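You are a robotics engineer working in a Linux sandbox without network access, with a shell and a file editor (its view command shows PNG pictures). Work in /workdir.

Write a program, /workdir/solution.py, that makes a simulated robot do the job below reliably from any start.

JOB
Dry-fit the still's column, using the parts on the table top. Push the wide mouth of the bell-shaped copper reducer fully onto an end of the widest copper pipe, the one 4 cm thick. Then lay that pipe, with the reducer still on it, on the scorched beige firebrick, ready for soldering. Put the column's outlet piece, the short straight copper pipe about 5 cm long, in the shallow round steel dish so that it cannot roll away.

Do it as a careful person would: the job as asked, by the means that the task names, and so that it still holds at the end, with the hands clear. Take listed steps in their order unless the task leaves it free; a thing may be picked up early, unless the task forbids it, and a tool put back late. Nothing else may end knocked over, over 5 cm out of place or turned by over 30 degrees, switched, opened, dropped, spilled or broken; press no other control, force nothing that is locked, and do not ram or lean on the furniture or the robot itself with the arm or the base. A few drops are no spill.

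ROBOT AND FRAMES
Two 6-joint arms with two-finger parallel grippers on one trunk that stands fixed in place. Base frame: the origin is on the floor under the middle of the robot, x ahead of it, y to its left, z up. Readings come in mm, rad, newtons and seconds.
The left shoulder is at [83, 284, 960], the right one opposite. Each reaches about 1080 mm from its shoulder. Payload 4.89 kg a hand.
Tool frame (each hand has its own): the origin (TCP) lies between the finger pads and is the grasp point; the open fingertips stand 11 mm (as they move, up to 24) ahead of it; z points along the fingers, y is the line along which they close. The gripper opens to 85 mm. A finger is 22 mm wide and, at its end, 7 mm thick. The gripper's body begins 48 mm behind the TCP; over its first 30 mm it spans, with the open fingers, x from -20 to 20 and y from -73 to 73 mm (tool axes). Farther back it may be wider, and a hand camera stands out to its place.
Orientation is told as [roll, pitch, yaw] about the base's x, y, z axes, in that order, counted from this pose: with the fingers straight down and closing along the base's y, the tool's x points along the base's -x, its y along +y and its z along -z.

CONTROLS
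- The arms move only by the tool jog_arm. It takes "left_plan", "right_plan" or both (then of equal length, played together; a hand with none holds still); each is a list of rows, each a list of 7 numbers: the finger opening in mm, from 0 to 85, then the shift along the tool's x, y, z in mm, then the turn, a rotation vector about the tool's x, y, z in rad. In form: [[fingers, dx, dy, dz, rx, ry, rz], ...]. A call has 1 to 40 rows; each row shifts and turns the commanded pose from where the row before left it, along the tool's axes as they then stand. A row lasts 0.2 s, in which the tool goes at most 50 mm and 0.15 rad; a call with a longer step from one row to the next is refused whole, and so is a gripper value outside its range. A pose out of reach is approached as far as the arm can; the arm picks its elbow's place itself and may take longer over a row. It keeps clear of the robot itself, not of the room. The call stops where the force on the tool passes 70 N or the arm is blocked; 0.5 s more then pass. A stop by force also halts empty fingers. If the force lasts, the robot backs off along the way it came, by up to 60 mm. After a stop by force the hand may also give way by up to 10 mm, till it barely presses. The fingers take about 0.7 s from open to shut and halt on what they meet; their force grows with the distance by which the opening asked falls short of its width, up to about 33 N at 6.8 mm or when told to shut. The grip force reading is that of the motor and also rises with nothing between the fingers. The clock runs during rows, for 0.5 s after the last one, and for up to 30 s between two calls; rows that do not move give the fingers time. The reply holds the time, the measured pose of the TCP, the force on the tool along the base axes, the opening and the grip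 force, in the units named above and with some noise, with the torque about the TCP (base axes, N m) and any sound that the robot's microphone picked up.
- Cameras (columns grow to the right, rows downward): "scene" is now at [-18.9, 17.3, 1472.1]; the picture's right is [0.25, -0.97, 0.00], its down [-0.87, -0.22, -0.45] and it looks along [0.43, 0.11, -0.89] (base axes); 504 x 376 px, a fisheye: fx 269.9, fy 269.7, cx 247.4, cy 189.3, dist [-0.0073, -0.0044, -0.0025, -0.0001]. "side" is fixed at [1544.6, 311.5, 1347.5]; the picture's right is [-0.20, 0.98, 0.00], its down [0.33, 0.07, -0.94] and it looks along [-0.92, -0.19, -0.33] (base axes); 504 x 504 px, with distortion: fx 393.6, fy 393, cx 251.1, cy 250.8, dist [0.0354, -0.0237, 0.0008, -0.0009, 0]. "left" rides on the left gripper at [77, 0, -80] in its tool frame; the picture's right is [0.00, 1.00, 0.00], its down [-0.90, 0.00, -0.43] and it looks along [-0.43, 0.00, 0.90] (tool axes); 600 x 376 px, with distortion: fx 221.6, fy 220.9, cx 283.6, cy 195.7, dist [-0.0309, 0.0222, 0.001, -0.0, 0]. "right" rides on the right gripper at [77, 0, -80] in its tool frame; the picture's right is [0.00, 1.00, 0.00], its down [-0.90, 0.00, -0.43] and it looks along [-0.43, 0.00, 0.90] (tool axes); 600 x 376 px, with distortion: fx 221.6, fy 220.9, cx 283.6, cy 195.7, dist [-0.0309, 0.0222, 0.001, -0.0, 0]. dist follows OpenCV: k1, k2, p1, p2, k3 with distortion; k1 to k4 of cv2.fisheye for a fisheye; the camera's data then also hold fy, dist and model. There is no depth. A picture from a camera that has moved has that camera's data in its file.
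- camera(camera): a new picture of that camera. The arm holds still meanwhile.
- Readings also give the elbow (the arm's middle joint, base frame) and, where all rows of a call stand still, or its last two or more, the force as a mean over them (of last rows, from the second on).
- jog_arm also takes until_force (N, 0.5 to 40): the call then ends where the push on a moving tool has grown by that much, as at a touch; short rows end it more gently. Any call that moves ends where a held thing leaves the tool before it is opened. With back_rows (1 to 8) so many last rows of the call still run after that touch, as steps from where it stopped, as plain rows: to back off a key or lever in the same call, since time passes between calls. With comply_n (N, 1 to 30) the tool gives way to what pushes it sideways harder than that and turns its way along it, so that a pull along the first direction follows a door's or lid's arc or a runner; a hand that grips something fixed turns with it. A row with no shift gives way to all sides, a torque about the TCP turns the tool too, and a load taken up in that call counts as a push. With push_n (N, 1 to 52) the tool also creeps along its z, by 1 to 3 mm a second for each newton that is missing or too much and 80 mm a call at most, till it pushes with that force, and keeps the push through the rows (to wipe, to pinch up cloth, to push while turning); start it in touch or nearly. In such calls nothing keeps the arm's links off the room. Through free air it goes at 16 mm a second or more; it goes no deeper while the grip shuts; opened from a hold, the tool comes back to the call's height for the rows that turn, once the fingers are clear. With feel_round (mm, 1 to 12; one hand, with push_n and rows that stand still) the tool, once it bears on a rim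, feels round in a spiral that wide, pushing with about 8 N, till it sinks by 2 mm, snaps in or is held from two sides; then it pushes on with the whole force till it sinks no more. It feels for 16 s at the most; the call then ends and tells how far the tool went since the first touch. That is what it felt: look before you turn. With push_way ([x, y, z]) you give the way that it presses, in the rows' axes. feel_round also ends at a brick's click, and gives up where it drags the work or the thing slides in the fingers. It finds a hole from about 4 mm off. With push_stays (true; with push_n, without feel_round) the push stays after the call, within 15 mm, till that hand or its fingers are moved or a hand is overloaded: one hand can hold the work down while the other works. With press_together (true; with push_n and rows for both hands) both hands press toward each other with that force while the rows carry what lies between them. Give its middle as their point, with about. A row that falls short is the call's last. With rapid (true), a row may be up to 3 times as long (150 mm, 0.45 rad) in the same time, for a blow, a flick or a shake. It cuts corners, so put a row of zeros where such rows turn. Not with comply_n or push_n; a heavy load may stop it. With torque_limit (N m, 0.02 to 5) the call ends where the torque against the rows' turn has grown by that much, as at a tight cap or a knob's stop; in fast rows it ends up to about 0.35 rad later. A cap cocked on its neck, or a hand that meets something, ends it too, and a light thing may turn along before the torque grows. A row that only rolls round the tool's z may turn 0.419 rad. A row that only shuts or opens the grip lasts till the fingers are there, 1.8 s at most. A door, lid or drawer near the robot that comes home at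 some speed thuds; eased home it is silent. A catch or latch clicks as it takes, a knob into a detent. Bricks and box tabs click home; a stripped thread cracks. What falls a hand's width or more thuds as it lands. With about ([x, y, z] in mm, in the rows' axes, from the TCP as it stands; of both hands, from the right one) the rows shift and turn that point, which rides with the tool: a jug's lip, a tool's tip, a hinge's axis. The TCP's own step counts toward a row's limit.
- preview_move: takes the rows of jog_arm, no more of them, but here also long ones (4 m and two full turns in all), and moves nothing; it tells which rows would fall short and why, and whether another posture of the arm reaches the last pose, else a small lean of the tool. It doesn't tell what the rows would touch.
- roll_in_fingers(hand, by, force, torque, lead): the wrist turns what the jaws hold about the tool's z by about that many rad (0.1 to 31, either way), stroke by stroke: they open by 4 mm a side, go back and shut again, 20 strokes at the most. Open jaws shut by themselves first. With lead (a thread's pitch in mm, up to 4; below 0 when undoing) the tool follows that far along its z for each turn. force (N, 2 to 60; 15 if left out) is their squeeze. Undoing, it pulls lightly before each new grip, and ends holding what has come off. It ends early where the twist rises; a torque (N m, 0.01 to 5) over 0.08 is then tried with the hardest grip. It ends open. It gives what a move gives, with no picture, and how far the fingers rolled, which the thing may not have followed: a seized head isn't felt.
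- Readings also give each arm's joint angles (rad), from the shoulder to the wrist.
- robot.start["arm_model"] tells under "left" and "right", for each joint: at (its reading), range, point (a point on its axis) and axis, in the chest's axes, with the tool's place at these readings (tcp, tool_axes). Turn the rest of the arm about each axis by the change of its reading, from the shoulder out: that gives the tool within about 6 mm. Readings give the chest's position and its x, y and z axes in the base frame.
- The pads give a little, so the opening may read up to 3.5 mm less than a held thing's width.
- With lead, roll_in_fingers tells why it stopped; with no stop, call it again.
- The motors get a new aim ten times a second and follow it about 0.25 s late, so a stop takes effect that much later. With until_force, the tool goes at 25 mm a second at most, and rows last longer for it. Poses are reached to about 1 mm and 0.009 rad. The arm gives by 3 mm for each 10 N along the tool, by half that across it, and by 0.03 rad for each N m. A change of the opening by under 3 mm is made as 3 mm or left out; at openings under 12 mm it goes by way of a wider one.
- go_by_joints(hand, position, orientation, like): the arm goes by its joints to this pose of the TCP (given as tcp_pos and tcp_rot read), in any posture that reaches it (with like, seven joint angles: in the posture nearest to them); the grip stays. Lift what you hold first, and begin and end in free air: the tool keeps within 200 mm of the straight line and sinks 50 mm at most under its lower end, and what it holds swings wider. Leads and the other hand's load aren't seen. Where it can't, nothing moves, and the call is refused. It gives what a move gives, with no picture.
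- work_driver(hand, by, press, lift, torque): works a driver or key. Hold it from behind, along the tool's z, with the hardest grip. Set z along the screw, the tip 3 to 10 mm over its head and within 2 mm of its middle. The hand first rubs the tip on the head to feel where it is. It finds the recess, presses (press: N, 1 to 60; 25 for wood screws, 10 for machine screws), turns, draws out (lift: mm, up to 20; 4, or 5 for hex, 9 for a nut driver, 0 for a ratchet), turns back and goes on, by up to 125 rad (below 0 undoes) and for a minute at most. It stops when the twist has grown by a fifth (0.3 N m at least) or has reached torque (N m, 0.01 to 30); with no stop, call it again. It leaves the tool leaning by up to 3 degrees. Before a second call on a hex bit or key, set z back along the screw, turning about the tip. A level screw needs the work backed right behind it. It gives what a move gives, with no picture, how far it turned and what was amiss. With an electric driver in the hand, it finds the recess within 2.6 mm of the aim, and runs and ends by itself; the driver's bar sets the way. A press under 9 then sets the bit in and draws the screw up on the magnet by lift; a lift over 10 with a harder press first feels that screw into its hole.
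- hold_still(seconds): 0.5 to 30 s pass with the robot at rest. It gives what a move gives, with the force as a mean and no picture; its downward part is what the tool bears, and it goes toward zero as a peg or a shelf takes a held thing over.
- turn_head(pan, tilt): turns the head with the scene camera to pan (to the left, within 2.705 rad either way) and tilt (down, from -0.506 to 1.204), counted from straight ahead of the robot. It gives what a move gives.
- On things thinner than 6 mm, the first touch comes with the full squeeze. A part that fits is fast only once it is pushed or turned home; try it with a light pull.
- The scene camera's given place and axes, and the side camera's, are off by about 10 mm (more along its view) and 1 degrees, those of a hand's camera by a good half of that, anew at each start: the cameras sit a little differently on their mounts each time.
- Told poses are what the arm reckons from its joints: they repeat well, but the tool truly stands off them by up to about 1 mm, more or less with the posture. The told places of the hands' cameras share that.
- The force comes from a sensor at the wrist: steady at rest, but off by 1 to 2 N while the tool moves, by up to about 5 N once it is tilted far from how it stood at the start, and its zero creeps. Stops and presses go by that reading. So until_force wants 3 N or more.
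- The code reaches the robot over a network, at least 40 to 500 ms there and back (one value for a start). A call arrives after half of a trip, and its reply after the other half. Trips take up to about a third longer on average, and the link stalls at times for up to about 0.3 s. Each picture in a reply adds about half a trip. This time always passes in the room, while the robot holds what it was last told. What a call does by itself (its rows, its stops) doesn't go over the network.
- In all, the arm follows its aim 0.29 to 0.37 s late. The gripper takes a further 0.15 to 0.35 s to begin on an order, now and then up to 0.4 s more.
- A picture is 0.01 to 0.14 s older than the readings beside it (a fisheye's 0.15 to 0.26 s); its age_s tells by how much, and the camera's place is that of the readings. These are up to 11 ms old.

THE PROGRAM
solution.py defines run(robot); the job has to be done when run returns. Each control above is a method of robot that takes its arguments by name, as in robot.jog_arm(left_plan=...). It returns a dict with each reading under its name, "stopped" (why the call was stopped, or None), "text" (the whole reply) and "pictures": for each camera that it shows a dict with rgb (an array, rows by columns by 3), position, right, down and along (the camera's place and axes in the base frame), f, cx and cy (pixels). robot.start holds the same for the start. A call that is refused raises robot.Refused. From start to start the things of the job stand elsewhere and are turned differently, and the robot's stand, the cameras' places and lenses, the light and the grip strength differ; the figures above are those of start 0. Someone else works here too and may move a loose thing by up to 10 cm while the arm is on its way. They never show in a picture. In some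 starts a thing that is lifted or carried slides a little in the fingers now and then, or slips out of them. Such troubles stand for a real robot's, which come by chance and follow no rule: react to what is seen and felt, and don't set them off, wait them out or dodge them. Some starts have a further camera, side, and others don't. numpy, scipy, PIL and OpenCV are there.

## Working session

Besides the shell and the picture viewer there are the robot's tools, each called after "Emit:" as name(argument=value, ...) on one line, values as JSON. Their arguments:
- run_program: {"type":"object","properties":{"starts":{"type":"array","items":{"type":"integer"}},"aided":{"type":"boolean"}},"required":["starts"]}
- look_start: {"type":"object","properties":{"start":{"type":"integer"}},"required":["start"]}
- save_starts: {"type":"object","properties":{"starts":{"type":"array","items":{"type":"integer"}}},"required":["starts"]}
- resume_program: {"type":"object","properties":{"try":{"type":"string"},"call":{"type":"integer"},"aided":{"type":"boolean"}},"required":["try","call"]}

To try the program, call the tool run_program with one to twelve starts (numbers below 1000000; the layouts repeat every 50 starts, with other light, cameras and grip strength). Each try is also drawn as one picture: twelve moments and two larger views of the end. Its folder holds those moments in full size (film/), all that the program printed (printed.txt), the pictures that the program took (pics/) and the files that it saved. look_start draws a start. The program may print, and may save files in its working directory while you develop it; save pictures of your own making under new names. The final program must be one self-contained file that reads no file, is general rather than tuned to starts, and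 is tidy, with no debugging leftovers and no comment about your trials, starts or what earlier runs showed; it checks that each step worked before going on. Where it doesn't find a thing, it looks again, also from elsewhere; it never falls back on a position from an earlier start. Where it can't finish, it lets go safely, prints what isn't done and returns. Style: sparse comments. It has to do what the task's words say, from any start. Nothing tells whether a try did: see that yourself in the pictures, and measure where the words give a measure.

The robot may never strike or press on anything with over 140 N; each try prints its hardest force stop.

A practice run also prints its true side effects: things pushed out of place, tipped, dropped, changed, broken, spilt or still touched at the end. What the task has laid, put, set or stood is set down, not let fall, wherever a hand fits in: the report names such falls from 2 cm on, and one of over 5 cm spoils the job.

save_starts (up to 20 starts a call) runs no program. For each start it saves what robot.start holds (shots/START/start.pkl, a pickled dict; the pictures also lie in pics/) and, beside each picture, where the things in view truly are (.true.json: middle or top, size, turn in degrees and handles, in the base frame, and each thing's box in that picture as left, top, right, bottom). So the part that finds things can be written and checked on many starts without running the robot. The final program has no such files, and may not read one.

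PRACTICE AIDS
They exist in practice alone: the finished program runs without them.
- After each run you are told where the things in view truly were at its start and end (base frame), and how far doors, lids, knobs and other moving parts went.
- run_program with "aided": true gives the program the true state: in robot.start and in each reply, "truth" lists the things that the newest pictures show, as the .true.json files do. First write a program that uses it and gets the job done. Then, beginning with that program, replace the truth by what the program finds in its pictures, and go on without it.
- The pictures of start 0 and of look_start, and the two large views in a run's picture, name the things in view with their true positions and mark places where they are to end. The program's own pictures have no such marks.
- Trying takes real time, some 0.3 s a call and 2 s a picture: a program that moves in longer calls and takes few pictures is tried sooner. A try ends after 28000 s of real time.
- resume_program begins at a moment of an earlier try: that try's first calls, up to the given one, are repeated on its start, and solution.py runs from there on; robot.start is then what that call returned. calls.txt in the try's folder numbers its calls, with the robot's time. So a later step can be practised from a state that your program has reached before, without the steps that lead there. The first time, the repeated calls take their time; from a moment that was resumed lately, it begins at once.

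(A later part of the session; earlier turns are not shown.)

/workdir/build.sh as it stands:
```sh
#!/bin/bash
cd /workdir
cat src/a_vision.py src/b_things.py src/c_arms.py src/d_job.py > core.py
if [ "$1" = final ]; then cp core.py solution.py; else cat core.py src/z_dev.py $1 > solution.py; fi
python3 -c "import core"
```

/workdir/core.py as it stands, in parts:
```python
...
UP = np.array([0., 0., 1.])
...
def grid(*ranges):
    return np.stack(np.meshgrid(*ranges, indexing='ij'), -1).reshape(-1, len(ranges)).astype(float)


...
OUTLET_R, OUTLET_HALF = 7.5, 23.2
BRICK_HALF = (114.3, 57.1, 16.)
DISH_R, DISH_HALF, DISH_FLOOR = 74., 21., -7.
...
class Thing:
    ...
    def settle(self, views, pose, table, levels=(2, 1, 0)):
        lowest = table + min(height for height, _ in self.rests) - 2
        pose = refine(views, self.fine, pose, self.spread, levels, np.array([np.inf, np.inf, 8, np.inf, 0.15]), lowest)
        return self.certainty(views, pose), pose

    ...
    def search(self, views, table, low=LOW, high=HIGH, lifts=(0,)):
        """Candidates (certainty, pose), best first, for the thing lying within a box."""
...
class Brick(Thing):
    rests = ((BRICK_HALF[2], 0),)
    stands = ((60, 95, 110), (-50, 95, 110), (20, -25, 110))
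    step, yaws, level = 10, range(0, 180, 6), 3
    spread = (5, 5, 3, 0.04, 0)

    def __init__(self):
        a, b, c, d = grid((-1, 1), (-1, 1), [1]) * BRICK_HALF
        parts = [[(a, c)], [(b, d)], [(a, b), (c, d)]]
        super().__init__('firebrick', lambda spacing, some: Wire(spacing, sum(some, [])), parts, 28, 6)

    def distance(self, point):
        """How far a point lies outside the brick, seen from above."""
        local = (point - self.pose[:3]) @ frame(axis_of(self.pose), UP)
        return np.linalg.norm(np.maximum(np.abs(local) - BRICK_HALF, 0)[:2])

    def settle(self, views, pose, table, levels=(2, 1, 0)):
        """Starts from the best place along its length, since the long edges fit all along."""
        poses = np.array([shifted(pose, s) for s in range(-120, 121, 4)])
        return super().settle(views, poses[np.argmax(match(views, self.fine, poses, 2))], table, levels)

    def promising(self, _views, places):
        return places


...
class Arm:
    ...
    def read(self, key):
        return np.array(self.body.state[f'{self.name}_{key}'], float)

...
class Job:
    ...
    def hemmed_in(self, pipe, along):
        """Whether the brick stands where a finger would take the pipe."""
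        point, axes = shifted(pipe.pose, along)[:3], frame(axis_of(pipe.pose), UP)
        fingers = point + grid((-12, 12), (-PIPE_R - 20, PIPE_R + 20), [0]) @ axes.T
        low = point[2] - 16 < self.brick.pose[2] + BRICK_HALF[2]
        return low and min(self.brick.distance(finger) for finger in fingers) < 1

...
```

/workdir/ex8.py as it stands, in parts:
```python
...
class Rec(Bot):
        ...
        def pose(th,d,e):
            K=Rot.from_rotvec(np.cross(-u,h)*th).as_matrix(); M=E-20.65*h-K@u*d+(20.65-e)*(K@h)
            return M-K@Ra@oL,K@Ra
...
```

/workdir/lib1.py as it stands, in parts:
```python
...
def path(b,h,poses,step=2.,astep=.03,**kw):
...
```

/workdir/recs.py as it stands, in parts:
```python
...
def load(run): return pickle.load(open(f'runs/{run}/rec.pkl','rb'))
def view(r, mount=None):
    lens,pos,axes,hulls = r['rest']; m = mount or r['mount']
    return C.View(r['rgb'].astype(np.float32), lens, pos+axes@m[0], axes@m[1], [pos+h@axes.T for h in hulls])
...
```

```bash
cd /workdir && python3 - <<'EOF'
p='src/b_things.py'; s=open(p).read()
def rep(a,b):
    global s
    assert s.count(a)==1,a
    s=s.replace(a,b)
rep("""        a, b, c, d = grid((-1, 1), (-1, 1), [1]) * BRICK_HALF
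""","""        a, b, c, d = grid((-1, 1), (-1, 1), [1]) * BRICK_HALF - BRICK_BEVEL * UP
""")
rep("BRICK_HALF = (114.3, 57.1, 16.)","BRICK_HALF, BRICK_BEVEL = (114.3, 57.1, 16.), 3.")
rep("spread = (5, 5, 3, 0.04, 0)","spread = (5, 5, 1, 0.04, 0)")
open(p,'w').write(s)
p='src/d_job.py'; s=open(p).read()
rep("""        low = point[2] - 16 < self.brick.pose[2] + BRICK_HALF[2]
        return low and min""","""        beside = point[2] < self.table + 2 * BRICK_HALF[2] + 12 and self.brick.distance(point) > 0
        return beside and min""")
open(p,'w').write(s)
EOF
./build.sh; cat > tmp/brick3.py <<'EOF'
import sys,re,glob; sys.path.insert(0,'/workdir')
from recs import *
import core
from multiprocessing import Pool
def one(d):
    L=open(d+'/log.txt').read().split('\n')
    i=[k for k,l in enumerate(L) if 'settle fireb' in l][-1]
    ids=[int(l.split()[3]) for l in L[:i] if '  shot' in l][-3:]
    R=load(d.split('/')[-1]); views=[view(R[k]) for k in ids]
    mounts={c:[r for r in R if r['cam']==c][-1]['mount'] for c in('left','right')}
    sv=[view(r,mounts[r['cam']]) for r in R[:16]]
    b=core.Brick(); res=b.search(sv,891); g=res[0][1]
    out=f'{d[-12:]} survey {res[0][0]:.2f} {g[:3].round()} next {res[1][0]:.2f} |'
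    for table in (888,891,892.5):
        for k in range(2):
            c,p=b.settle(views,g+np.r_[np.random.randn(2)*2,0,0,0],table); out+=f' {c:.2f}({p[0]:.0f},{p[1]:.0f},{p[2]:.0f})'
    c,p=b.search(views,891,g[:2]-100,g[:2]+180,(0,0))[0]; out+=f' | S {c:.2f}({p[0]:.0f},{p[1]:.0f},{p[2]:.0f})'
    return out
with Pool(4) as P:
    for o in P.map(one,sorted(glob.glob('/workdir/runs/036_*'))+sorted(glob.glob('/workdir/runs/035_start1[56][0234]'))): print(o)
EOF
python3 tmp/brick3.py
```

```text
036_start151 survey 0.68 [ 601. -429.  907.] next 0.23 | 0.44(600,-429,907) 0.44(600,-429,907) 0.44(600,-429,907) 0.44(600,-429,907) 0.44(600,-429,907) 0.44(600,-429,907) | S 0.44(600,-429,907)
036_start153 survey 0.69 [ 601. -330.  907.] next 0.26 | 0.46(600,-329,906) 0.46(600,-329,906) 0.46(600,-329,906) 0.46(600,-329,906) 0.46(600,-330,907) 0.46(600,-330,907) | S 0.47(600,-329,906)
036_start160 survey 0.69 [ 550. -378.  907.] next 0.24 | 0.39(548,-378,906) 0.39(548,-378,906) 0.39(548,-378,906) 0.39(548,-378,906) 0.38(549,-378,907) 0.38(549,-378,907) | S 0.39(549,-378,906)
036_start163 survey 0.67 [ 600. -431.  906.] next 0.24 | 0.47(600,-430,906) 0.47(600,-430,906) 0.47(600,-430,906) 0.47(600,-430,906) 0.46(600,-430,907) 0.46(600,-430,907) | S 0.47(600,-430,906)
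035_start150 survey 0.69 [ 598. -330.  907.] next 0.27 | 0.44(600,-330,908) 0.44(600,-330,908) 0.44(600,-330,908) 0.44(600,-330,908) 0.44(600,-330,908) 0.44(600,-330,908) | S 0.44(600,-330,908)
035_start153 survey 0.68 [ 601. -330.  907.] next 0.23 | 0.46(599,-330,907) 0.46(599,-330,907) 0.46(599,-330,907) 0.46(599,-330,907) 0.46(599,-330,907) 0.46(599,-330,907) | S 0.46(599,-330,907)
035_start154 survey 0.69 [ 601. -379.  906.] next 0.26 | 0.45(598,-380,909) 0.45(598,-380,909) 0.45(598,-380,909) 0.45(598,-380,909) 0.45(598,-380,909) 0.45(598,-380,909) | S 0.46(598,-379,909)
035_start162 survey 0.68 [ 551. -431.  907.] next 0.16 | 0.46(550,-430,908) 0.46(550,-430,908) 0.46(550,-430,908) 0.46(550,-430,908) 0.46(550,-430,908) 0.46(550,-430,908) | S 0.46(550,-430,908)
```

```bash
cd /workdir; sed "s/FAULT.update({.*/FAULT.update({'pipe with the reducer': rng.uniform(270, 560), 'short pipe': rng.uniform(30, 450)})/" tmp/inj.py > tmp/inj8.py && ./build.sh tmp/inj8.py && grep -n "FAULT.update" solution.py
```

```text
1417:        FAULT.update({'pipe with the reducer': rng.uniform(270, 560), 'short pipe': rng.uniform(30, 450)})
```

Emit:
run_program(starts=[163,159,157,162])

```text
start 163: the program ran to its end; ended at 457 s after 263 calls; force stops 0; side effects: none; picture: runs/037_start163/film.png
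truly, at the start (base frame, mm): wide copper pipe middle [703.0, -63.0, 911.0], turned -94.0 degrees; firebrick top [600.0, -430.0, 922.0], turned 90.0 degrees; short copper pipe middle [864.0, 180.0, 898.0], turned -5.0 degrees; steel parts dish middle [569.0, 435.0, 912.0], turned 88.0 degrees; medium copper pipe middle [626.0, 192.0, 901.0], turned -23.0 degrees; ninth bend of the large copper sheet middle [728.0, 311.0, 890.0], turned to -0.0 degrees (shut 0.0, open 45.0); eighth bend of the large copper sheet middle [728.0, 254.0, 890.0], turned to -0.0 degrees (shut 0.0, open 45.0); tenth bend of the large copper sheet middle [728.0, 368.0, 890.0], turned to -0.0 degrees (shut 0.0, open 45.0); copper tee middle [727.0, 413.0, 909.0], turned -40.0 degrees; copper tee middle [752.0, 392.0, 902.0], turned -35.0 degrees; 29 cm thin copper pipe middle [688.0, 154.0, 898.0], turned -22.0 degrees; seventh bend of the large copper sheet middle [728.0, 197.0, 890.0], turned to 0.0 degrees (shut 0.0, open 45.0); eleventh bend of the large copper sheet middle [728.0, 424.0, 890.0], turned to -0.0 degrees (shut 0.0, open 45.0); first bend of the large copper sheet middle [728.0, -200.0, 890.0], turned to -0.0 degrees (shut 0.0, open 45.0); second bend of the large copper sheet middle [728.0, -143.0, 890.0], turned to -0.0 degrees (shut 0.0, open 45.0); large copper sheet middle [728.0, 141.0, 890.0], turned 90.0 degrees
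truly, at the end (base frame, mm): wide copper pipe middle [600.0, -426.0, 942.0], turned 0.0 degrees; firebrick top [600.0, -430.0, 922.0], turned 90.0 degrees; short copper pipe middle [568.0, 435.0, 913.0], turned -14.0 degrees; steel parts dish middle [568.0, 435.0, 912.0], turned 87.0 degrees; firebrick middle [600.0, -430.0, 906.0], turned 90.0 degrees; copper reducer coupling middle [601.0, -266.0, 942.0], turned 0.0 degrees; copper tee middle [727.0, 413.0, 909.0], turned -40.0 degrees; eleventh bend of the large copper sheet middle [728.0, 424.0, 890.0], turned to -0.0 degrees (shut 0.0, open 45.0); twelfth bend of the large copper sheet middle [728.0, 481.0, 890.0], turned to 0.0 degrees (shut 0.0, open 45.0); flat copper ring middle [558.0, 626.0, 890.0], turned 90.0 degrees; tenth bend of the large copper sheet middle [728.0, 368.0, 890.0], turned to -0.0 degrees (shut 0.0, open 45.0); copper tee middle [752.0, 392.0, 902.0], turned -35.0 degrees; ninth bend of the large copper sheet middle [728.0, 311.0, 890.0], turned to 0.0 degrees (shut 0.0, open 45.0); medium copper pipe middle [626.0, 192.0, 901.0], turned -23.0 degrees; eighth bend of the large copper sheet middle [728.0, 254.0, 890.0], turned to -0.0 degrees (shut 0.0, open 45.0); right-angle copper elbow middle [819.0, 419.0, 900.0], turned 28.0 degrees
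truly, parts that move: ninth bend of the large copper sheet turns from 0 (shut) to 45 (open) degrees: -0 at the start, -0 to -0 on the way, 0 at the end; eighth bend of the large copper sheet turns from 0 (shut) to 45 (open) degrees: -0 at the start, -0 to -0 on the way, -0 at the end; tenth bend of the large copper sheet turns from 0 (shut) to 45 (open) degrees: -0 at the start, -0 to -0 on the way, -0 at the end; seventh bend of the large copper sheet turns from 0 (shut) to 45 (open) degrees: 0 at the start, 0 to 0 on the way, 0 at the end; eleventh bend of the large copper sheet turns from 0 (shut) to 45 (open) degrees: -0 at the start, -0 to -0 on the way, -0 at the end; first bend of the large copper sheet turns from 0 (shut) to 45 (open) degrees: -0 at the start, -0 to -0 on the way, -0 at the end; second bend of the large copper sheet turns from 0 (shut) to 45 (open) degrees: -0 at the start, -0 to -0 on the way, -0 at the end; sixth bend of the large copper sheet turns from 0 (shut) to 45 (open) degrees: 0 at the start, 0 to 0 on the way, 0 at the end
TROUBLE 207.8 set_down the pipe with the reducer slipped out of the fingers
TROUBLE 326.2 locate the short pipe slipped out of the fingers
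Done.

start 159: the program ran to its end; ended at 281 s after 180 calls; force stops 0; side effects: none; picture: runs/037_start159/film.png
truly, at the start (base frame, mm): wide copper pipe middle [703.0, -13.0, 911.0], turned -94.0 degrees; firebrick top [600.0, -380.0, 922.0], turned 90.0 degrees; short copper pipe middle [864.0, 230.0, 898.0], turned -5.0 degrees; steel parts dish middle [586.0, 469.0, 912.0], turned -92.0 degrees; firebrick middle [600.0, -380.0, 906.0], turned 90.0 degrees; medium copper pipe middle [626.0, 242.0, 901.0], turned -23.0 degrees; first bend of the large copper sheet middle [728.0, -150.0, 890.0], turned to -0.0 degrees (shut 0.0, open 45.0); 29 cm thin copper pipe middle [688.0, 204.0, 898.0], turned -22.0 degrees; second bend of the large copper sheet middle [728.0, -93.0, 890.0], turned to -0.0 degrees (shut 0.0, open 45.0); seventh bend of the large copper sheet middle [728.0, 247.0, 890.0], turned to 0.0 degrees (shut 0.0, open 45.0); large copper sheet middle [728.0, 191.0, 890.0], turned 90.0 degrees; third bend of the large copper sheet middle [728.0, -36.0, 890.0], turned to 0.0 degrees (shut 0.0, open 45.0); eighth bend of the large copper sheet middle [728.0, 304.0, 890.0], turned to -0.0 degrees (shut 0.0, open 45.0); sixth bend of the large copper sheet middle [728.0, 134.0, 890.0], turned to 0.0 degrees (shut 0.0, open 45.0); ninth bend of the large copper sheet middle [728.0, 361.0, 890.0], turned to -0.0 degrees (shut 0.0, open 45.0); fifth bend of the large copper sheet middle [728.0, 77.0, 890.0], turned to -0.0 degrees (shut 0.0, open 45.0)
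truly, at the end (base frame, mm): wide copper pipe middle [600.0, -376.0, 942.0], turned 0.0 degrees; firebrick top [600.0, -380.0, 922.0], turned 90.0 degrees; short copper pipe middle [586.0, 469.0, 912.0], turned -6.0 degrees; steel parts dish middle [586.0, 469.0, 912.0], turned -92.0 degrees; firebrick middle [600.0, -380.0, 906.0], turned 90.0 degrees; copper tee middle [727.0, 463.0, 909.0], turned -40.0 degrees; copper reducer coupling middle [601.0, -216.0, 942.0], turned 0.0 degrees; tenth bend of the large copper sheet middle [728.0, 418.0, 890.0], turned to -0.0 degrees (shut 0.0, open 45.0); eleventh bend of the large copper sheet middle [728.0, 474.0, 890.0], turned to -0.0 degrees (shut 0.0, open 45.0); medium copper pipe middle [626.0, 242.0, 901.0], turned -23.0 degrees; copper tee middle [752.0, 442.0, 902.0], turned -35.0 degrees; ninth bend of the large copper sheet middle [728.0, 361.0, 890.0], turned to -0.0 degrees (shut 0.0, open 45.0); twelfth bend of the large copper sheet middle [728.0, 531.0, 890.0], turned to -0.0 degrees (shut 0.0, open 45.0); eighth bend of the large copper sheet middle [728.0, 304.0, 890.0], turned to -0.0 degrees (shut 0.0, open 45.0); flat copper ring middle [558.0, 676.0, 890.0], turned 90.0 degrees; seventh bend of the large copper sheet middle [728.0, 247.0, 890.0], turned to 0.0 degrees (shut 0.0, open 45.0)
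truly, parts that move: first bend of the large copper sheet turns from 0 (shut) to 45 (open) degrees: -0 at the start, -0 to -0 on the way, -0 at the end; second bend of the large copper sheet turns from 0 (shut) to 45 (open) degrees: -0 at the start, -0 to -0 on the way, -0 at the end; seventh bend of the large copper sheet turns from 0 (shut) to 45 (open) degrees: 0 at the start, 0 to 0 on the way, 0 at the end; third bend of the large copper sheet turns from 0 (shut) to 45 (open) degrees: 0 at the start, 0 to 0 on the way, 0 at the end; eighth bend of the large copper sheet turns from 0 (shut) to 45 (open) degrees: -0 at the start, -0 to -0 on the way, -0 at the end; sixth bend of the large copper sheet turns from 0 (shut) to 45 (open) degrees: 0 at the start, 0 to 0 on the way, 0 at the end; ninth bend of the large copper sheet turns from 0 (shut) to 45 (open) degrees: -0 at the start, -0 to -0 on the way, -0 at the end; fifth bend of the large copper sheet turns from 0 (shut) to 45 (open) degrees: -0 at the start, -0 to -0 on the way, -0 at the end
TROUBLE 228.9 locate the short pipe slipped out of the fingers
Done.

start 157: the program ran to its end; ended at 283 s after 179 calls; force stops 0; side effects: none; picture: runs/037_start157/film.png
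truly, at the start (base frame, mm): wide copper pipe middle [703.0, 37.0, 911.0], turned -94.0 degrees; firebrick top [600.0, -330.0, 922.0], turned 90.0 degrees; short copper pipe middle [864.0, 280.0, 898.0], turned -5.0 degrees; steel parts dish middle [564.0, 513.0, 912.0], turned -84.0 degrees; firebrick middle [600.0, -330.0, 906.0], turned 90.0 degrees; first bend of the large copper sheet middle [728.0, -100.0, 890.0], turned to -0.0 degrees (shut 0.0, open 45.0); medium copper pipe middle [626.0, 292.0, 901.0], turned -23.0 degrees; second bend of the large copper sheet middle [728.0, -43.0, 890.0], turned to -0.0 degrees (shut 0.0, open 45.0); third bend of the large copper sheet middle [728.0, 14.0, 890.0], turned to 0.0 degrees (shut 0.0, open 45.0); 29 cm thin copper pipe middle [688.0, 254.0, 898.0], turned -22.0 degrees; eighth bend of the large copper sheet middle [728.0, 354.0, 890.0], turned to -0.0 degrees (shut 0.0, open 45.0); ninth bend of the large copper sheet middle [728.0, 411.0, 890.0], turned to -0.0 degrees (shut 0.0, open 45.0); seventh bend of the large copper sheet middle [728.0, 297.0, 890.0], turned to 0.0 degrees (shut 0.0, open 45.0); fourth bend of the large copper sheet middle [728.0, 71.0, 890.0], turned to -0.0 degrees (shut 0.0, open 45.0); tenth bend of the large copper sheet middle [728.0, 468.0, 890.0], turned to -0.0 degrees (shut 0.0, open 45.0); copper tee middle [727.0, 513.0, 909.0], turned -40.0 degrees
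truly, at the end (base frame, mm): wide copper pipe middle [601.0, -326.0, 942.0], turned 0.0 degrees; firebrick top [600.0, -330.0, 922.0], turned 90.0 degrees; short copper pipe middle [564.0, 512.0, 913.0], turned -3.0 degrees; steel parts dish middle [564.0, 513.0, 912.0], turned -84.0 degrees; firebrick middle [600.0, -330.0, 906.0], turned 90.0 degrees; medium copper pipe middle [626.0, 292.0, 901.0], turned -23.0 degrees; ninth bend of the large copper sheet middle [728.0, 411.0, 890.0], turned to -0.0 degrees (shut 0.0, open 45.0); copper tee middle [727.0, 513.0, 909.0], turned -40.0 degrees; tenth bend of the large copper sheet middle [728.0, 468.0, 890.0], turned to -0.0 degrees (shut 0.0, open 45.0); eighth bend of the large copper sheet middle [728.0, 354.0, 890.0], turned to -0.0 degrees (shut 0.0, open 45.0); copper tee middle [752.0, 492.0, 902.0], turned -35.0 degrees; eleventh bend of the large copper sheet middle [728.0, 524.0, 890.0], turned to -0.0 degrees (shut 0.0, open 45.0); 29 cm thin copper pipe middle [688.0, 254.0, 898.0], turned -22.0 degrees; seventh bend of the large copper sheet middle [728.0, 297.0, 890.0], turned to 0.0 degrees (shut 0.0, open 45.0); copper reducer coupling middle [600.0, -166.0, 942.0], turned 0.0 degrees; twelfth bend of the large copper sheet middle [728.0, 581.0, 890.0], turned to -0.0 degrees (shut 0.0, open 45.0)
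truly, parts that move: first bend of the large copper sheet turns from 0 (shut) to 45 (open) degrees: -0 at the start, -0 to -0 on the way, -0 at the end; second bend of the large copper sheet turns from 0 (shut) to 45 (open) degrees: -0 at the start, -0 to -0 on the way, -0 at the end; third bend of the large copper sheet turns from 0 (shut) to 45 (open) degrees: 0 at the start, 0 to 0 on the way, 0 at the end; eighth bend of the large copper sheet turns from 0 (shut) to 45 (open) degrees: -0 at the start, -0 to -0 on the way, -0 at the end; ninth bend of the large copper sheet turns from 0 (shut) to 45 (open) degrees: -0 at the start, -0 to -0 on the way, -0 at the end; seventh bend of the large copper sheet turns from 0 (shut) to 45 (open) degrees: 0 at the start, 0 to 0 on the way, 0 at the end; fourth bend of the large copper sheet turns from 0 (shut) to 45 (open) degrees: -0 at the start, -0 to -0 on the way, -0 at the end; tenth bend of the large copper sheet turns from 0 (shut) to 45 (open) degrees: -0 at the start, -0 to -0 on the way, -0 at the end
TROUBLE 227.2 locate the short pipe slipped out of the fingers
Done.

start 162: the program ran to its end; ended at 758 s after 459 calls; force stops 0; side effects: cone blank was pushed out of place; column pipe was dropped, not set down; picture: runs/037_start162/film.png
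truly, at the start (base frame, mm): wide copper pipe middle [653.0, -63.0, 911.0], turned -94.0 degrees; firebrick top [550.0, -430.0, 922.0], turned 90.0 degrees; short copper pipe middle [814.0, 180.0, 898.0], turned -5.0 degrees; steel parts dish middle [533.0, 399.0, 912.0], turned 87.0 degrees; medium copper pipe middle [576.0, 192.0, 901.0], turned -23.0 degrees; 29 cm thin copper pipe middle [638.0, 154.0, 898.0], turned -22.0 degrees; eighth bend of the large copper sheet middle [678.0, 254.0, 890.0], turned to -0.0 degrees (shut 0.0, open 45.0); seventh bend of the large copper sheet middle [678.0, 197.0, 890.0], turned to 0.0 degrees (shut 0.0, open 45.0); ninth bend of the large copper sheet middle [678.0, 311.0, 890.0], turned to -0.0 degrees (shut 0.0, open 45.0); large copper sheet middle [678.0, 141.0, 890.0], turned 90.0 degrees; tenth bend of the large copper sheet middle [678.0, 368.0, 890.0], turned to -0.0 degrees (shut 0.0, open 45.0); copper tee middle [677.0, 413.0, 909.0], turned -40.0 degrees; copper tee middle [702.0, 392.0, 902.0], turned -35.0 degrees; second bend of the large copper sheet middle [678.0, -143.0, 890.0], turned to -0.0 degrees (shut 0.0, open 45.0); third bend of the large copper sheet middle [678.0, -86.0, 890.0], turned to 0.0 degrees (shut 0.0, open 45.0); first bend of the large copper sheet middle [678.0, -200.0, 890.0], turned to -0.0 degrees (shut 0.0, open 45.0)
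truly, at the end (base frame, mm): wide copper pipe middle [551.0, -428.0, 948.0], turned 1.0 degrees; firebrick top [548.0, -430.0, 922.0], turned 90.0 degrees; short copper pipe middle [513.0, 414.0, 913.0], turned -37.0 degrees; steel parts dish middle [533.0, 399.0, 912.0], turned 87.0 degrees; firebrick middle [548.0, -430.0, 906.0], turned 90.0 degrees; copper reducer coupling middle [549.0, -267.0, 948.0], turned 1.0 degrees; copper tee middle [679.0, 411.0, 909.0], turned -39.0 degrees; eleventh bend of the large copper sheet middle [678.0, 424.0, 890.0], turned to 0.0 degrees (shut 0.0, open 45.0); twelfth bend of the large copper sheet middle [678.0, 481.0, 890.0], turned to -0.0 degrees (shut 0.0, open 45.0); copper tee middle [702.0, 392.0, 902.0], turned -35.0 degrees; tenth bend of the large copper sheet middle [678.0, 368.0, 890.0], turned to -0.0 degrees (shut 0.0, open 45.0); ninth bend of the large copper sheet middle [678.0, 311.0, 890.0], turned to 0.0 degrees (shut 0.0, open 45.0); flat copper ring middle [508.0, 626.0, 890.0], turned 90.0 degrees; right-angle copper elbow middle [769.0, 419.0, 900.0], turned 28.0 degrees; eighth bend of the large copper sheet middle [678.0, 254.0, 890.0], turned to -0.0 degrees (shut 0.0, open 45.0); medium copper pipe middle [576.0, 192.0, 902.0], turned -23.0 degrees
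truly, parts that move: eighth bend of the large copper sheet turns from 0 (shut) to 45 (open) degrees: -0 at the start, -0 to -0 on the way, -0 at the end; seventh bend of the large copper sheet turns from 0 (shut) to 45 (open) degrees: 0 at the start, 0 to 0 on the way, 0 at the end; ninth bend of the large copper sheet turns from 0 (shut) to 45 (open) degrees: -0 at the start, -0 to -0 on the way, 0 at the end; tenth bend of the large copper sheet turns from 0 (shut) to 45 (open) degrees: -0 at the start, -0 to -0 on the way, -0 at the end; second bend of the large copper sheet turns from 0 (shut) to 45 (open) degrees: -0 at the start, -0 to -0 on the way, -0 at the end; third bend of the large copper sheet turns from 0 (shut) to 45 (open) degrees: 0 at the start, 0 to 0 on the way, -0 at the end; first bend of the large copper sheet turns from 0 (shut) to 45 (open) degrees: -0 at the start, -0 to -0 on the way, -0 at the end; sixth bend of the large copper sheet turns from 0 (shut) to 45 (open) degrees: 0 at the start, 0 to 0 on the way, 0 at the end
TROUBLE 163.2 line_up the right hand had a poor hold
TROUBLE 258.4 locate the pipe with the reducer slipped out of the fingers
TROUBLE 384.8 locate the pipe with the reducer slipped out of the fingers
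TROUBLE 444.6 set_down the pipe with the reducer slipped out of the fingers
TROUBLE 684.0 locate the short pipe slipped out of the fingers
Done.
```

```bash
cd /workdir; ls; wc -l src/*; ls runs | tail -20; cat runs/037_start162/log.txt | tail -150
```

```text
build.sh
caltruth.py
core.py
dat.py
ex1.py
ex2.py
ex3.py
ex4.py
ex5.py
ex6.py
ex7.py
ex8.py
fing.py
fing2.py
fing3.py
kinds.py
lib0.py
lib1.py
mont.py
pics
pp.py
recs.py
runs
shapes.py
shots
solution.py
src
start0
sub.py
summ.py
t1.py
t10.py
t11.py
t12.py
t13.py
t2.py
t3.py
t4.py
t5.py
t6.py
t7.py
t8.py
t9.py
tmp
vis.py
  303 src/a_vision.py
  236 src/b_things.py
  213 src/c_arms.py
  582 src/d_job.py
   74 src/z_dev.py
 1408 total
033_start181
033_start184
033_start188
034_start181
035_start150
035_start153
035_start154
035_start157
035_start159
035_start162
035_start165
035_start181
036_start151
036_start153
036_start160
036_start163
037_start157
037_start159
037_start162
037_start163
 484.1    77   shot 95 right [504.2, -260.4, 1080.2]
 486.1    77   shot 96 right [555.8, -360.2, 1060.2]
 486.1    77 settle pipe with the reducer 0.23 [554.9, -378.2, 941.4, -90.1, -2.6] [0.33, 0.43, 0.26, 0.13] red 0.13
 486.1    77 locate right pipe with the reducer -> None [554.9, -378.2, 941.4, -90.1, -2.6]
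 488.3    77   shot 97 right [554.4, -403.7, 990.0]
 488.3    78 has_slid 18 0.011
 488.3    78 still_there right pipe with the reducer -> True 
 492.9    78 feel_to right [554.85, -403.15, 944.28] 5 -> False [555.0, -403.4, 943.7] F [-0.1, -0.3, 1.9]
 492.9    78   shot 98 right [555.0, -403.4, 943.7]
 492.9    78 has_slid 102 0.009
 492.9    78 still_there right pipe with the reducer -> True 
 494.6    78 rest right -> [0.0, -0.2, 1.8] Ty 0.020
 499.7    78 rest right -> [-0.3, 0.4, -6.0] Ty 0.139
 501.7    78   shot 99 right [554.7, -403.2, 1015.3]
 501.7    78 see_load right -> True [-25.3, 0.1, 9.7, -0.3, -10.5]
 501.7    78 holds_level right -> False [554.4, -377.6, 1006.6, -89.2, 8.2]
 504.1    78 stop stopped in row 6 (right hand): the force on the tool changed by as muc
 504.1    78 feel_to right [555.0, -403.4, 943.7] 5 -> True [555.1, -403.6, 1005.0] F [-0.8, -1.2, -4.2]
 505.6    78 lift right pipe with the reducer -> False gap 57.2 gf 0.2 F [-0.5, -0.1, 0.7] T [-0.02, -0.07, -0.01]
 510.2    78   shot 100 right [465.2, -477.7, 1058.8]
 512.5    78   shot 101 right [464.6, -298.4, 1058.8]
 514.9    78   shot 102 right [645.0, -297.6, 1058.7]
 517.2    78   shot 103 right [644.6, -477.7, 1058.3]
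 517.2    83 search -> ((0.30,[552.7, -385.8, 939.4, 89.2, 2.4]),(0.23,[520.2, -392.0, 945.1, 87.4, 3.1])) pipe with the reducer
 523.5    83   shot 104 right [612.1, -432.0, 1079.8]
 526.1    83   shot 105 right [504.6, -234.9, 1080.9]
 528.0    83   shot 106 right [554.1, -335.7, 1059.6]
 528.0    83 settle pipe with the reducer 0.10 [553.6, -378.9, 940.2, 89.8, 0.6] [0.38, 0.43, -0.19, 0.41] red 0.13
 528.0    85 search -> ((0.24,[556.4, -392.7, 907.9, 89.9, -3.2]),(0.22,[545.3, -388.1, 936.6, 86.9, -6.3])) pipe with the reducer
 532.5    85   shot 107 right [496.2, -437.9, 1047.1]
 539.2    85   shot 108 right [607.5, -242.5, 1046.5]
 541.1    85   shot 109 right [555.6, -342.3, 1027.4]
 541.1    86 settle pipe with the reducer 0.21 [555.9, -392.4, 909.8, 88.9, -7.5] [0.25, 0.32, 0.34, 0.16] red 0.13
 541.1    88 search -> ((0.22,[555.4, -386.8, 921.3, -89.4, -3.9]),(0.18,[586.5, -470.8, 912.3, -90.5, 3.5])) pipe with the reducer
 541.1    88 locate right pipe with the reducer -> None [555.4, -386.8, 921.3, -89.4, -3.9]
 545.6    88   shot 110 right [556.2, -412.3, 968.6]
 545.6    88 has_slid 24 0.003
 545.6    88 still_there right pipe with the reducer -> True 
 549.3    88 stop stopped in row 12 (right hand): the force on the tool changed by as mu
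 549.3    88 feel_to right [555.62, -411.73, 923.57] 5 -> True [556.5, -412.2, 941.7] F [-0.7, 0.3, 2.5]
 552.5    88   shot 111 right [616.4, -471.4, 1060.4]
 555.1    88   shot 112 right [504.1, -277.4, 1059.8]
 557.1    88   shot 113 right [555.5, -376.7, 1039.8]
 557.1    89 settle pipe with the reducer 0.21 [566.2, -386.3, 919.8, -86.5, -3.6] [0.27, 0.31, 0.27, 0.15] red 0.13
 557.1    91 search -> ((0.25,[566.4, -390.1, 908.1, 91.9, 0.6]),(0.19,[525.3, -389.0, 914.6, 92.2, 1.6])) pipe with the reducer
 557.1    91 locate right pipe with the reducer -> None [566.4, -390.1, 908.1, 91.9, 0.6]
 561.5    91   shot 114 right [566.3, -365.2, 957.1]
 561.5    91 has_slid 62 0.004
 561.5    91 still_there right pipe with the reducer -> False 
 563.7    91   shot 115 right [627.1, -433.2, 1047.8]
 568.5    91   shot 116 right [511.7, -241.5, 1048.6]
 570.5    91   shot 117 right [564.5, -340.2, 1027.8]
 570.5    91 settle pipe with the reducer 0.15 [581.1, -397.4, 908.8, 94.2, 1.4] [0.2, 0.3, 0.1, 0.13] red 0.13
 570.5    94 search -> ((0.18,[566.9, -380.2, 925.3, -89.3, -7.4]),(0.17,[555.7, -396.2, 907.9, -77.2, 6.4])) pipe with the reducer
 575.2    94   shot 118 right [508.0, -465.8, 1062.9]
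 578.7    94   shot 119 right [616.2, -270.8, 1061.9]
 580.8    94   shot 120 right [566.7, -370.0, 1042.6]
 580.8    94 settle pipe with the reducer 0.14 [572.2, -382.8, 926.4, -90.5, -7.4] [0.18, 0.21, 0.2, 0.11] red 0.13
 580.8    96 search -> ((0.31,[589.8, -392.6, 933.5, 97.6, 5.2]),(0.20,[594.6, -371.1, 908.2, -83.5, -2.9])) pipe with the reducer
 586.1    96   shot 121 right [536.8, -444.4, 1075.0]
 588.8    96   shot 122 right [619.9, -237.2, 1074.4]
 590.8    96   shot 123 right [582.9, -343.1, 1055.7]
 590.8    97 settle pipe with the reducer 0.30 [588.6, -393.1, 941.8, 96.7, 2.0] [0.36, 0.48, 0.4, 0.24] red 0.13
 590.8    97 locate right pipe with the reducer -> None [588.6, -393.1, 941.8, 96.7, 2.0]
 592.8    97   shot 124 right [585.3, -368.7, 991.7]
 592.8    97 has_slid 30 0.014
 592.8    97 still_there right pipe with the reducer -> True 
 597.4    97 feel_to right [585.62, -368.33, 946.68] 5 -> False [585.2, -368.9, 947.0] F [-0.1, -0.1, 1.9]
 597.4    97   shot 125 right [585.2, -368.9, 947.0]
 597.4    97 has_slid 74 0.001
 597.4    97 still_there right pipe with the reducer -> True 
 599.2    97 rest right -> [-0.4, -0.2, 1.7] Ty 0.018
 604.2    97 rest right -> [-1.2, -0.2, -4.0] Ty 0.009
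 606.1    97   shot 126 right [585.6, -368.8, 1013.7]
 606.1    97 see_load right -> True [24.8, -0.2, 9.7, 179.8, 1.7]
 606.1    97 holds_level right -> True [588.7, -393.1, 1003.2, 97.0, 0.2]
 606.1    97 lift right pipe with the reducer -> True gap 40.3 gf 32.4 F [3.4, 0.5, -9.5] T [-0.03, 0.66, -0.15]
 606.1    97 pick right pipe with the reducer -> None 
 606.1    97   shot 127 right [585.6, -368.8, 1013.7]
 606.1    97 see_load right -> True [24.8, -0.1, 9.4, 179.8, 1.6]
 608.7    97   shot 128 right [643.4, -368.7, 1016.4]
 608.7    97 see_load right -> True [24.8, -0.3, 10.8, 179.8, 3.6]
 611.8    97   shot 129 right [644.6, -480.0, 1016.5]
 611.8    97 see_load right -> True [24.8, -0.2, 14.3, 179.5, 3.6]
 617.6    97   shot 130 right [524.0, -409.7, 1016.5]
 617.6    97 see_load right -> True [24.8, -0.0, 15.3, 179.9, 3.1]
 617.6    98 settle firebrick 0.41 [548.8, -430.7, 906.4, 90.5, 0.0] [0.43, 0.39, 0.43, 0.46] red 0.00
 617.6    98 locate right firebrick -> None [548.8, -430.7, 906.4, 90.5, 0.0]
 623.7    98 rest right -> [-0.4, 0.6, -4.0] Ty 0.043
 625.4    98 stop stopped in row 5 (right hand): the force on the tool changed by as muc
 625.4    98 feel_to right [548.6, -403.9, 937.8] 3.50 -> True [547.5, -403.5, 967.1] F [-2.9, 0.6, -4.9]
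 626.7    98 rest right -> [-1.3, -0.1, -2.0] Ty 0.178
 629.4    98 rest right -> [0.2, 1.1, -4.7] Ty 0.407
 631.8    98 rest right -> [0.8, 1.1, -2.8] Ty 0.256
 634.3    98 rest right -> [-0.5, 1.2, -1.0] Ty 0.316
 636.7    98 rest right -> [-1.2, 1.2, 1.3] Ty 0.245
 640.2    98 set_down right [548.7, -427.7, 943.0, 90.5, 0.0] -> None 
 641.7    98   shot 131 right [609.1, -470.8, 1086.1]
 644.2    98   shot 132 right [495.8, -278.6, 1086.4]
 646.2    98   shot 133 right [548.5, -377.3, 1065.9]
 646.2    98 settle pipe with the reducer 0.43 [551.4, -427.6, 946.8, 90.6, 0.4] [0.43, 0.42, 0.43, 0.43] red 0.13
 646.2    98 locate right pipe with the reducer -> None [551.4, -427.6, 946.8, 90.6, 0.4]
 646.2    98 lay_column -> None 
 656.1    98   shot 134 left [767.5, 162.2, 982.9]
 659.0    98   shot 135 left [856.7, 155.5, 983.0]
 660.7    98   shot 136 left [812.3, 170.3, 971.6]
 660.7    98 settle short pipe 0.31 [813.3, 179.1, 896.2, 84.2, -0.8] [0.34, 0.4, 0.22, 0.32] red 0.13
 660.7    98 locate left short pipe -> None [813.3, 179.1, 896.2, 84.2, -0.8]
 664.0    98   shot 137 left [813.3, 178.9, 959.9]
 664.0    98 still_there left short pipe -> True 
 668.5    98 feel_to left [813.31, 179.11, 914.86] 5 -> False [813.4, 178.6, 914.7] F [0.1, 0.2, 0.0]
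 668.5    98   shot 138 left [813.4, 178.6, 914.7]
 668.5    98 still_there left short pipe -> True 
 670.3    98 rest left -> [0.0, 0.1, -0.3] Ty -0.011
 674.9    98 rest left -> [-0.3, 0.3, -0.1] Ty -0.047
 676.7    98 lift left short pipe -> True gap 15.1 gf 34.1 F [0.5, 0.6, -0.2] T [-0.09, 0.07, 0.02]
 676.7    98 pick left short pipe -> None 
 676.7    98 TROUBLE injected short pipe [675.0, 288.4, 973.0]
 684.0    98 TROUBLE in locate the short pipe slipped out of the fingers
 694.0    98   shot 139 left [579.2, 237.9, 1059.3]
 696.5    99   shot 140 left [596.9, 417.3, 1058.5]
 698.8    99   shot 141 left [777.0, 400.2, 1058.8]
 701.2    99   shot 142 left [759.1, 219.6, 1058.9]
 701.2   101 search -> ((0.34,[583.6, 346.4, 897.5, 52.1, 0.0]),(0.11,[813.4, 390.3, 896.2, 126.1, -2.1])) short pipe
 705.9   101   shot 143 left [669.5, 295.5, 982.8]
 707.8   101   shot 144 left [599.3, 350.5, 982.4]
 709.5   101   shot 145 left [628.0, 315.1, 972.0]
 709.5   101 settle short pipe 0.32 [583.8, 346.1, 899.1, 52.7, -0.5] [0.36, 0.42, 0.41, 0.2] red 0.07
 709.5   101 locate left short pipe -> None [583.8, 346.1, 899.1, 52.7, -0.5]
 722.3   101 feel_to left [594.18, 338.25, 918.04] 5 -> False [594.8, 338.2, 917.7] F [0.8, 0.5, 0.7]
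 726.5   101 take_by_ends left 1 -> True 
 726.5   101 pick left short pipe -> None 
 729.9   101   shot 146 left [525.8, 365.3, 973.6]
 729.9   101 see_load left -> True [5.1, -0.1, 25.2, 89.2, 1.4]
 732.3   101   shot 147 left [562.5, 414.1, 973.6]
 732.3   101 see_load left -> True [5.0, -0.0, 25.1, 89.2, 0.5]
 732.3   102 settle dish 0.43 [532.5, 399.4, 912.1, 0.0, 90.0] [0.43, 0.43] red 0.00
 732.3   102 locate left dish -> None [532.5, 399.4, 912.1, 0.0, 90.0]
 737.2   102 rest left -> [-0.2, 0.5, 0.7] Ty -0.073
 739.6   102 stop stopped in row 8 (left hand): the force on the tool changed by as much
 739.6   102 feel_to left [536.4, 396.1, 915.9] 3.50 -> True [536.5, 396.2, 935.9] F [0.4, 0.1, 1.4]
 743.0   102 set_down left [532.5, 399.4, 912.6, 53.0, 0.0] -> None 
 749.6   102   shot 148 left [581.5, 388.1, 995.4]
 751.5   102   shot 149 left [508.6, 442.8, 995.2]
 753.3   102   shot 150 left [538.3, 407.3, 985.4]
 753.3   102 settle short pipe 0.32 [513.4, 413.8, 913.1, 52.8, -0.6] [0.38, 0.44, 0.4, 0.23] red 0.13
 753.3   102 locate left short pipe -> None [513.4, 413.8, 913.1, 52.8, -0.6]
 753.3   102 stow_outlet -> None 
 753.3   102 put_back left -> None 
 757.9   102 put_back right -> None 
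```

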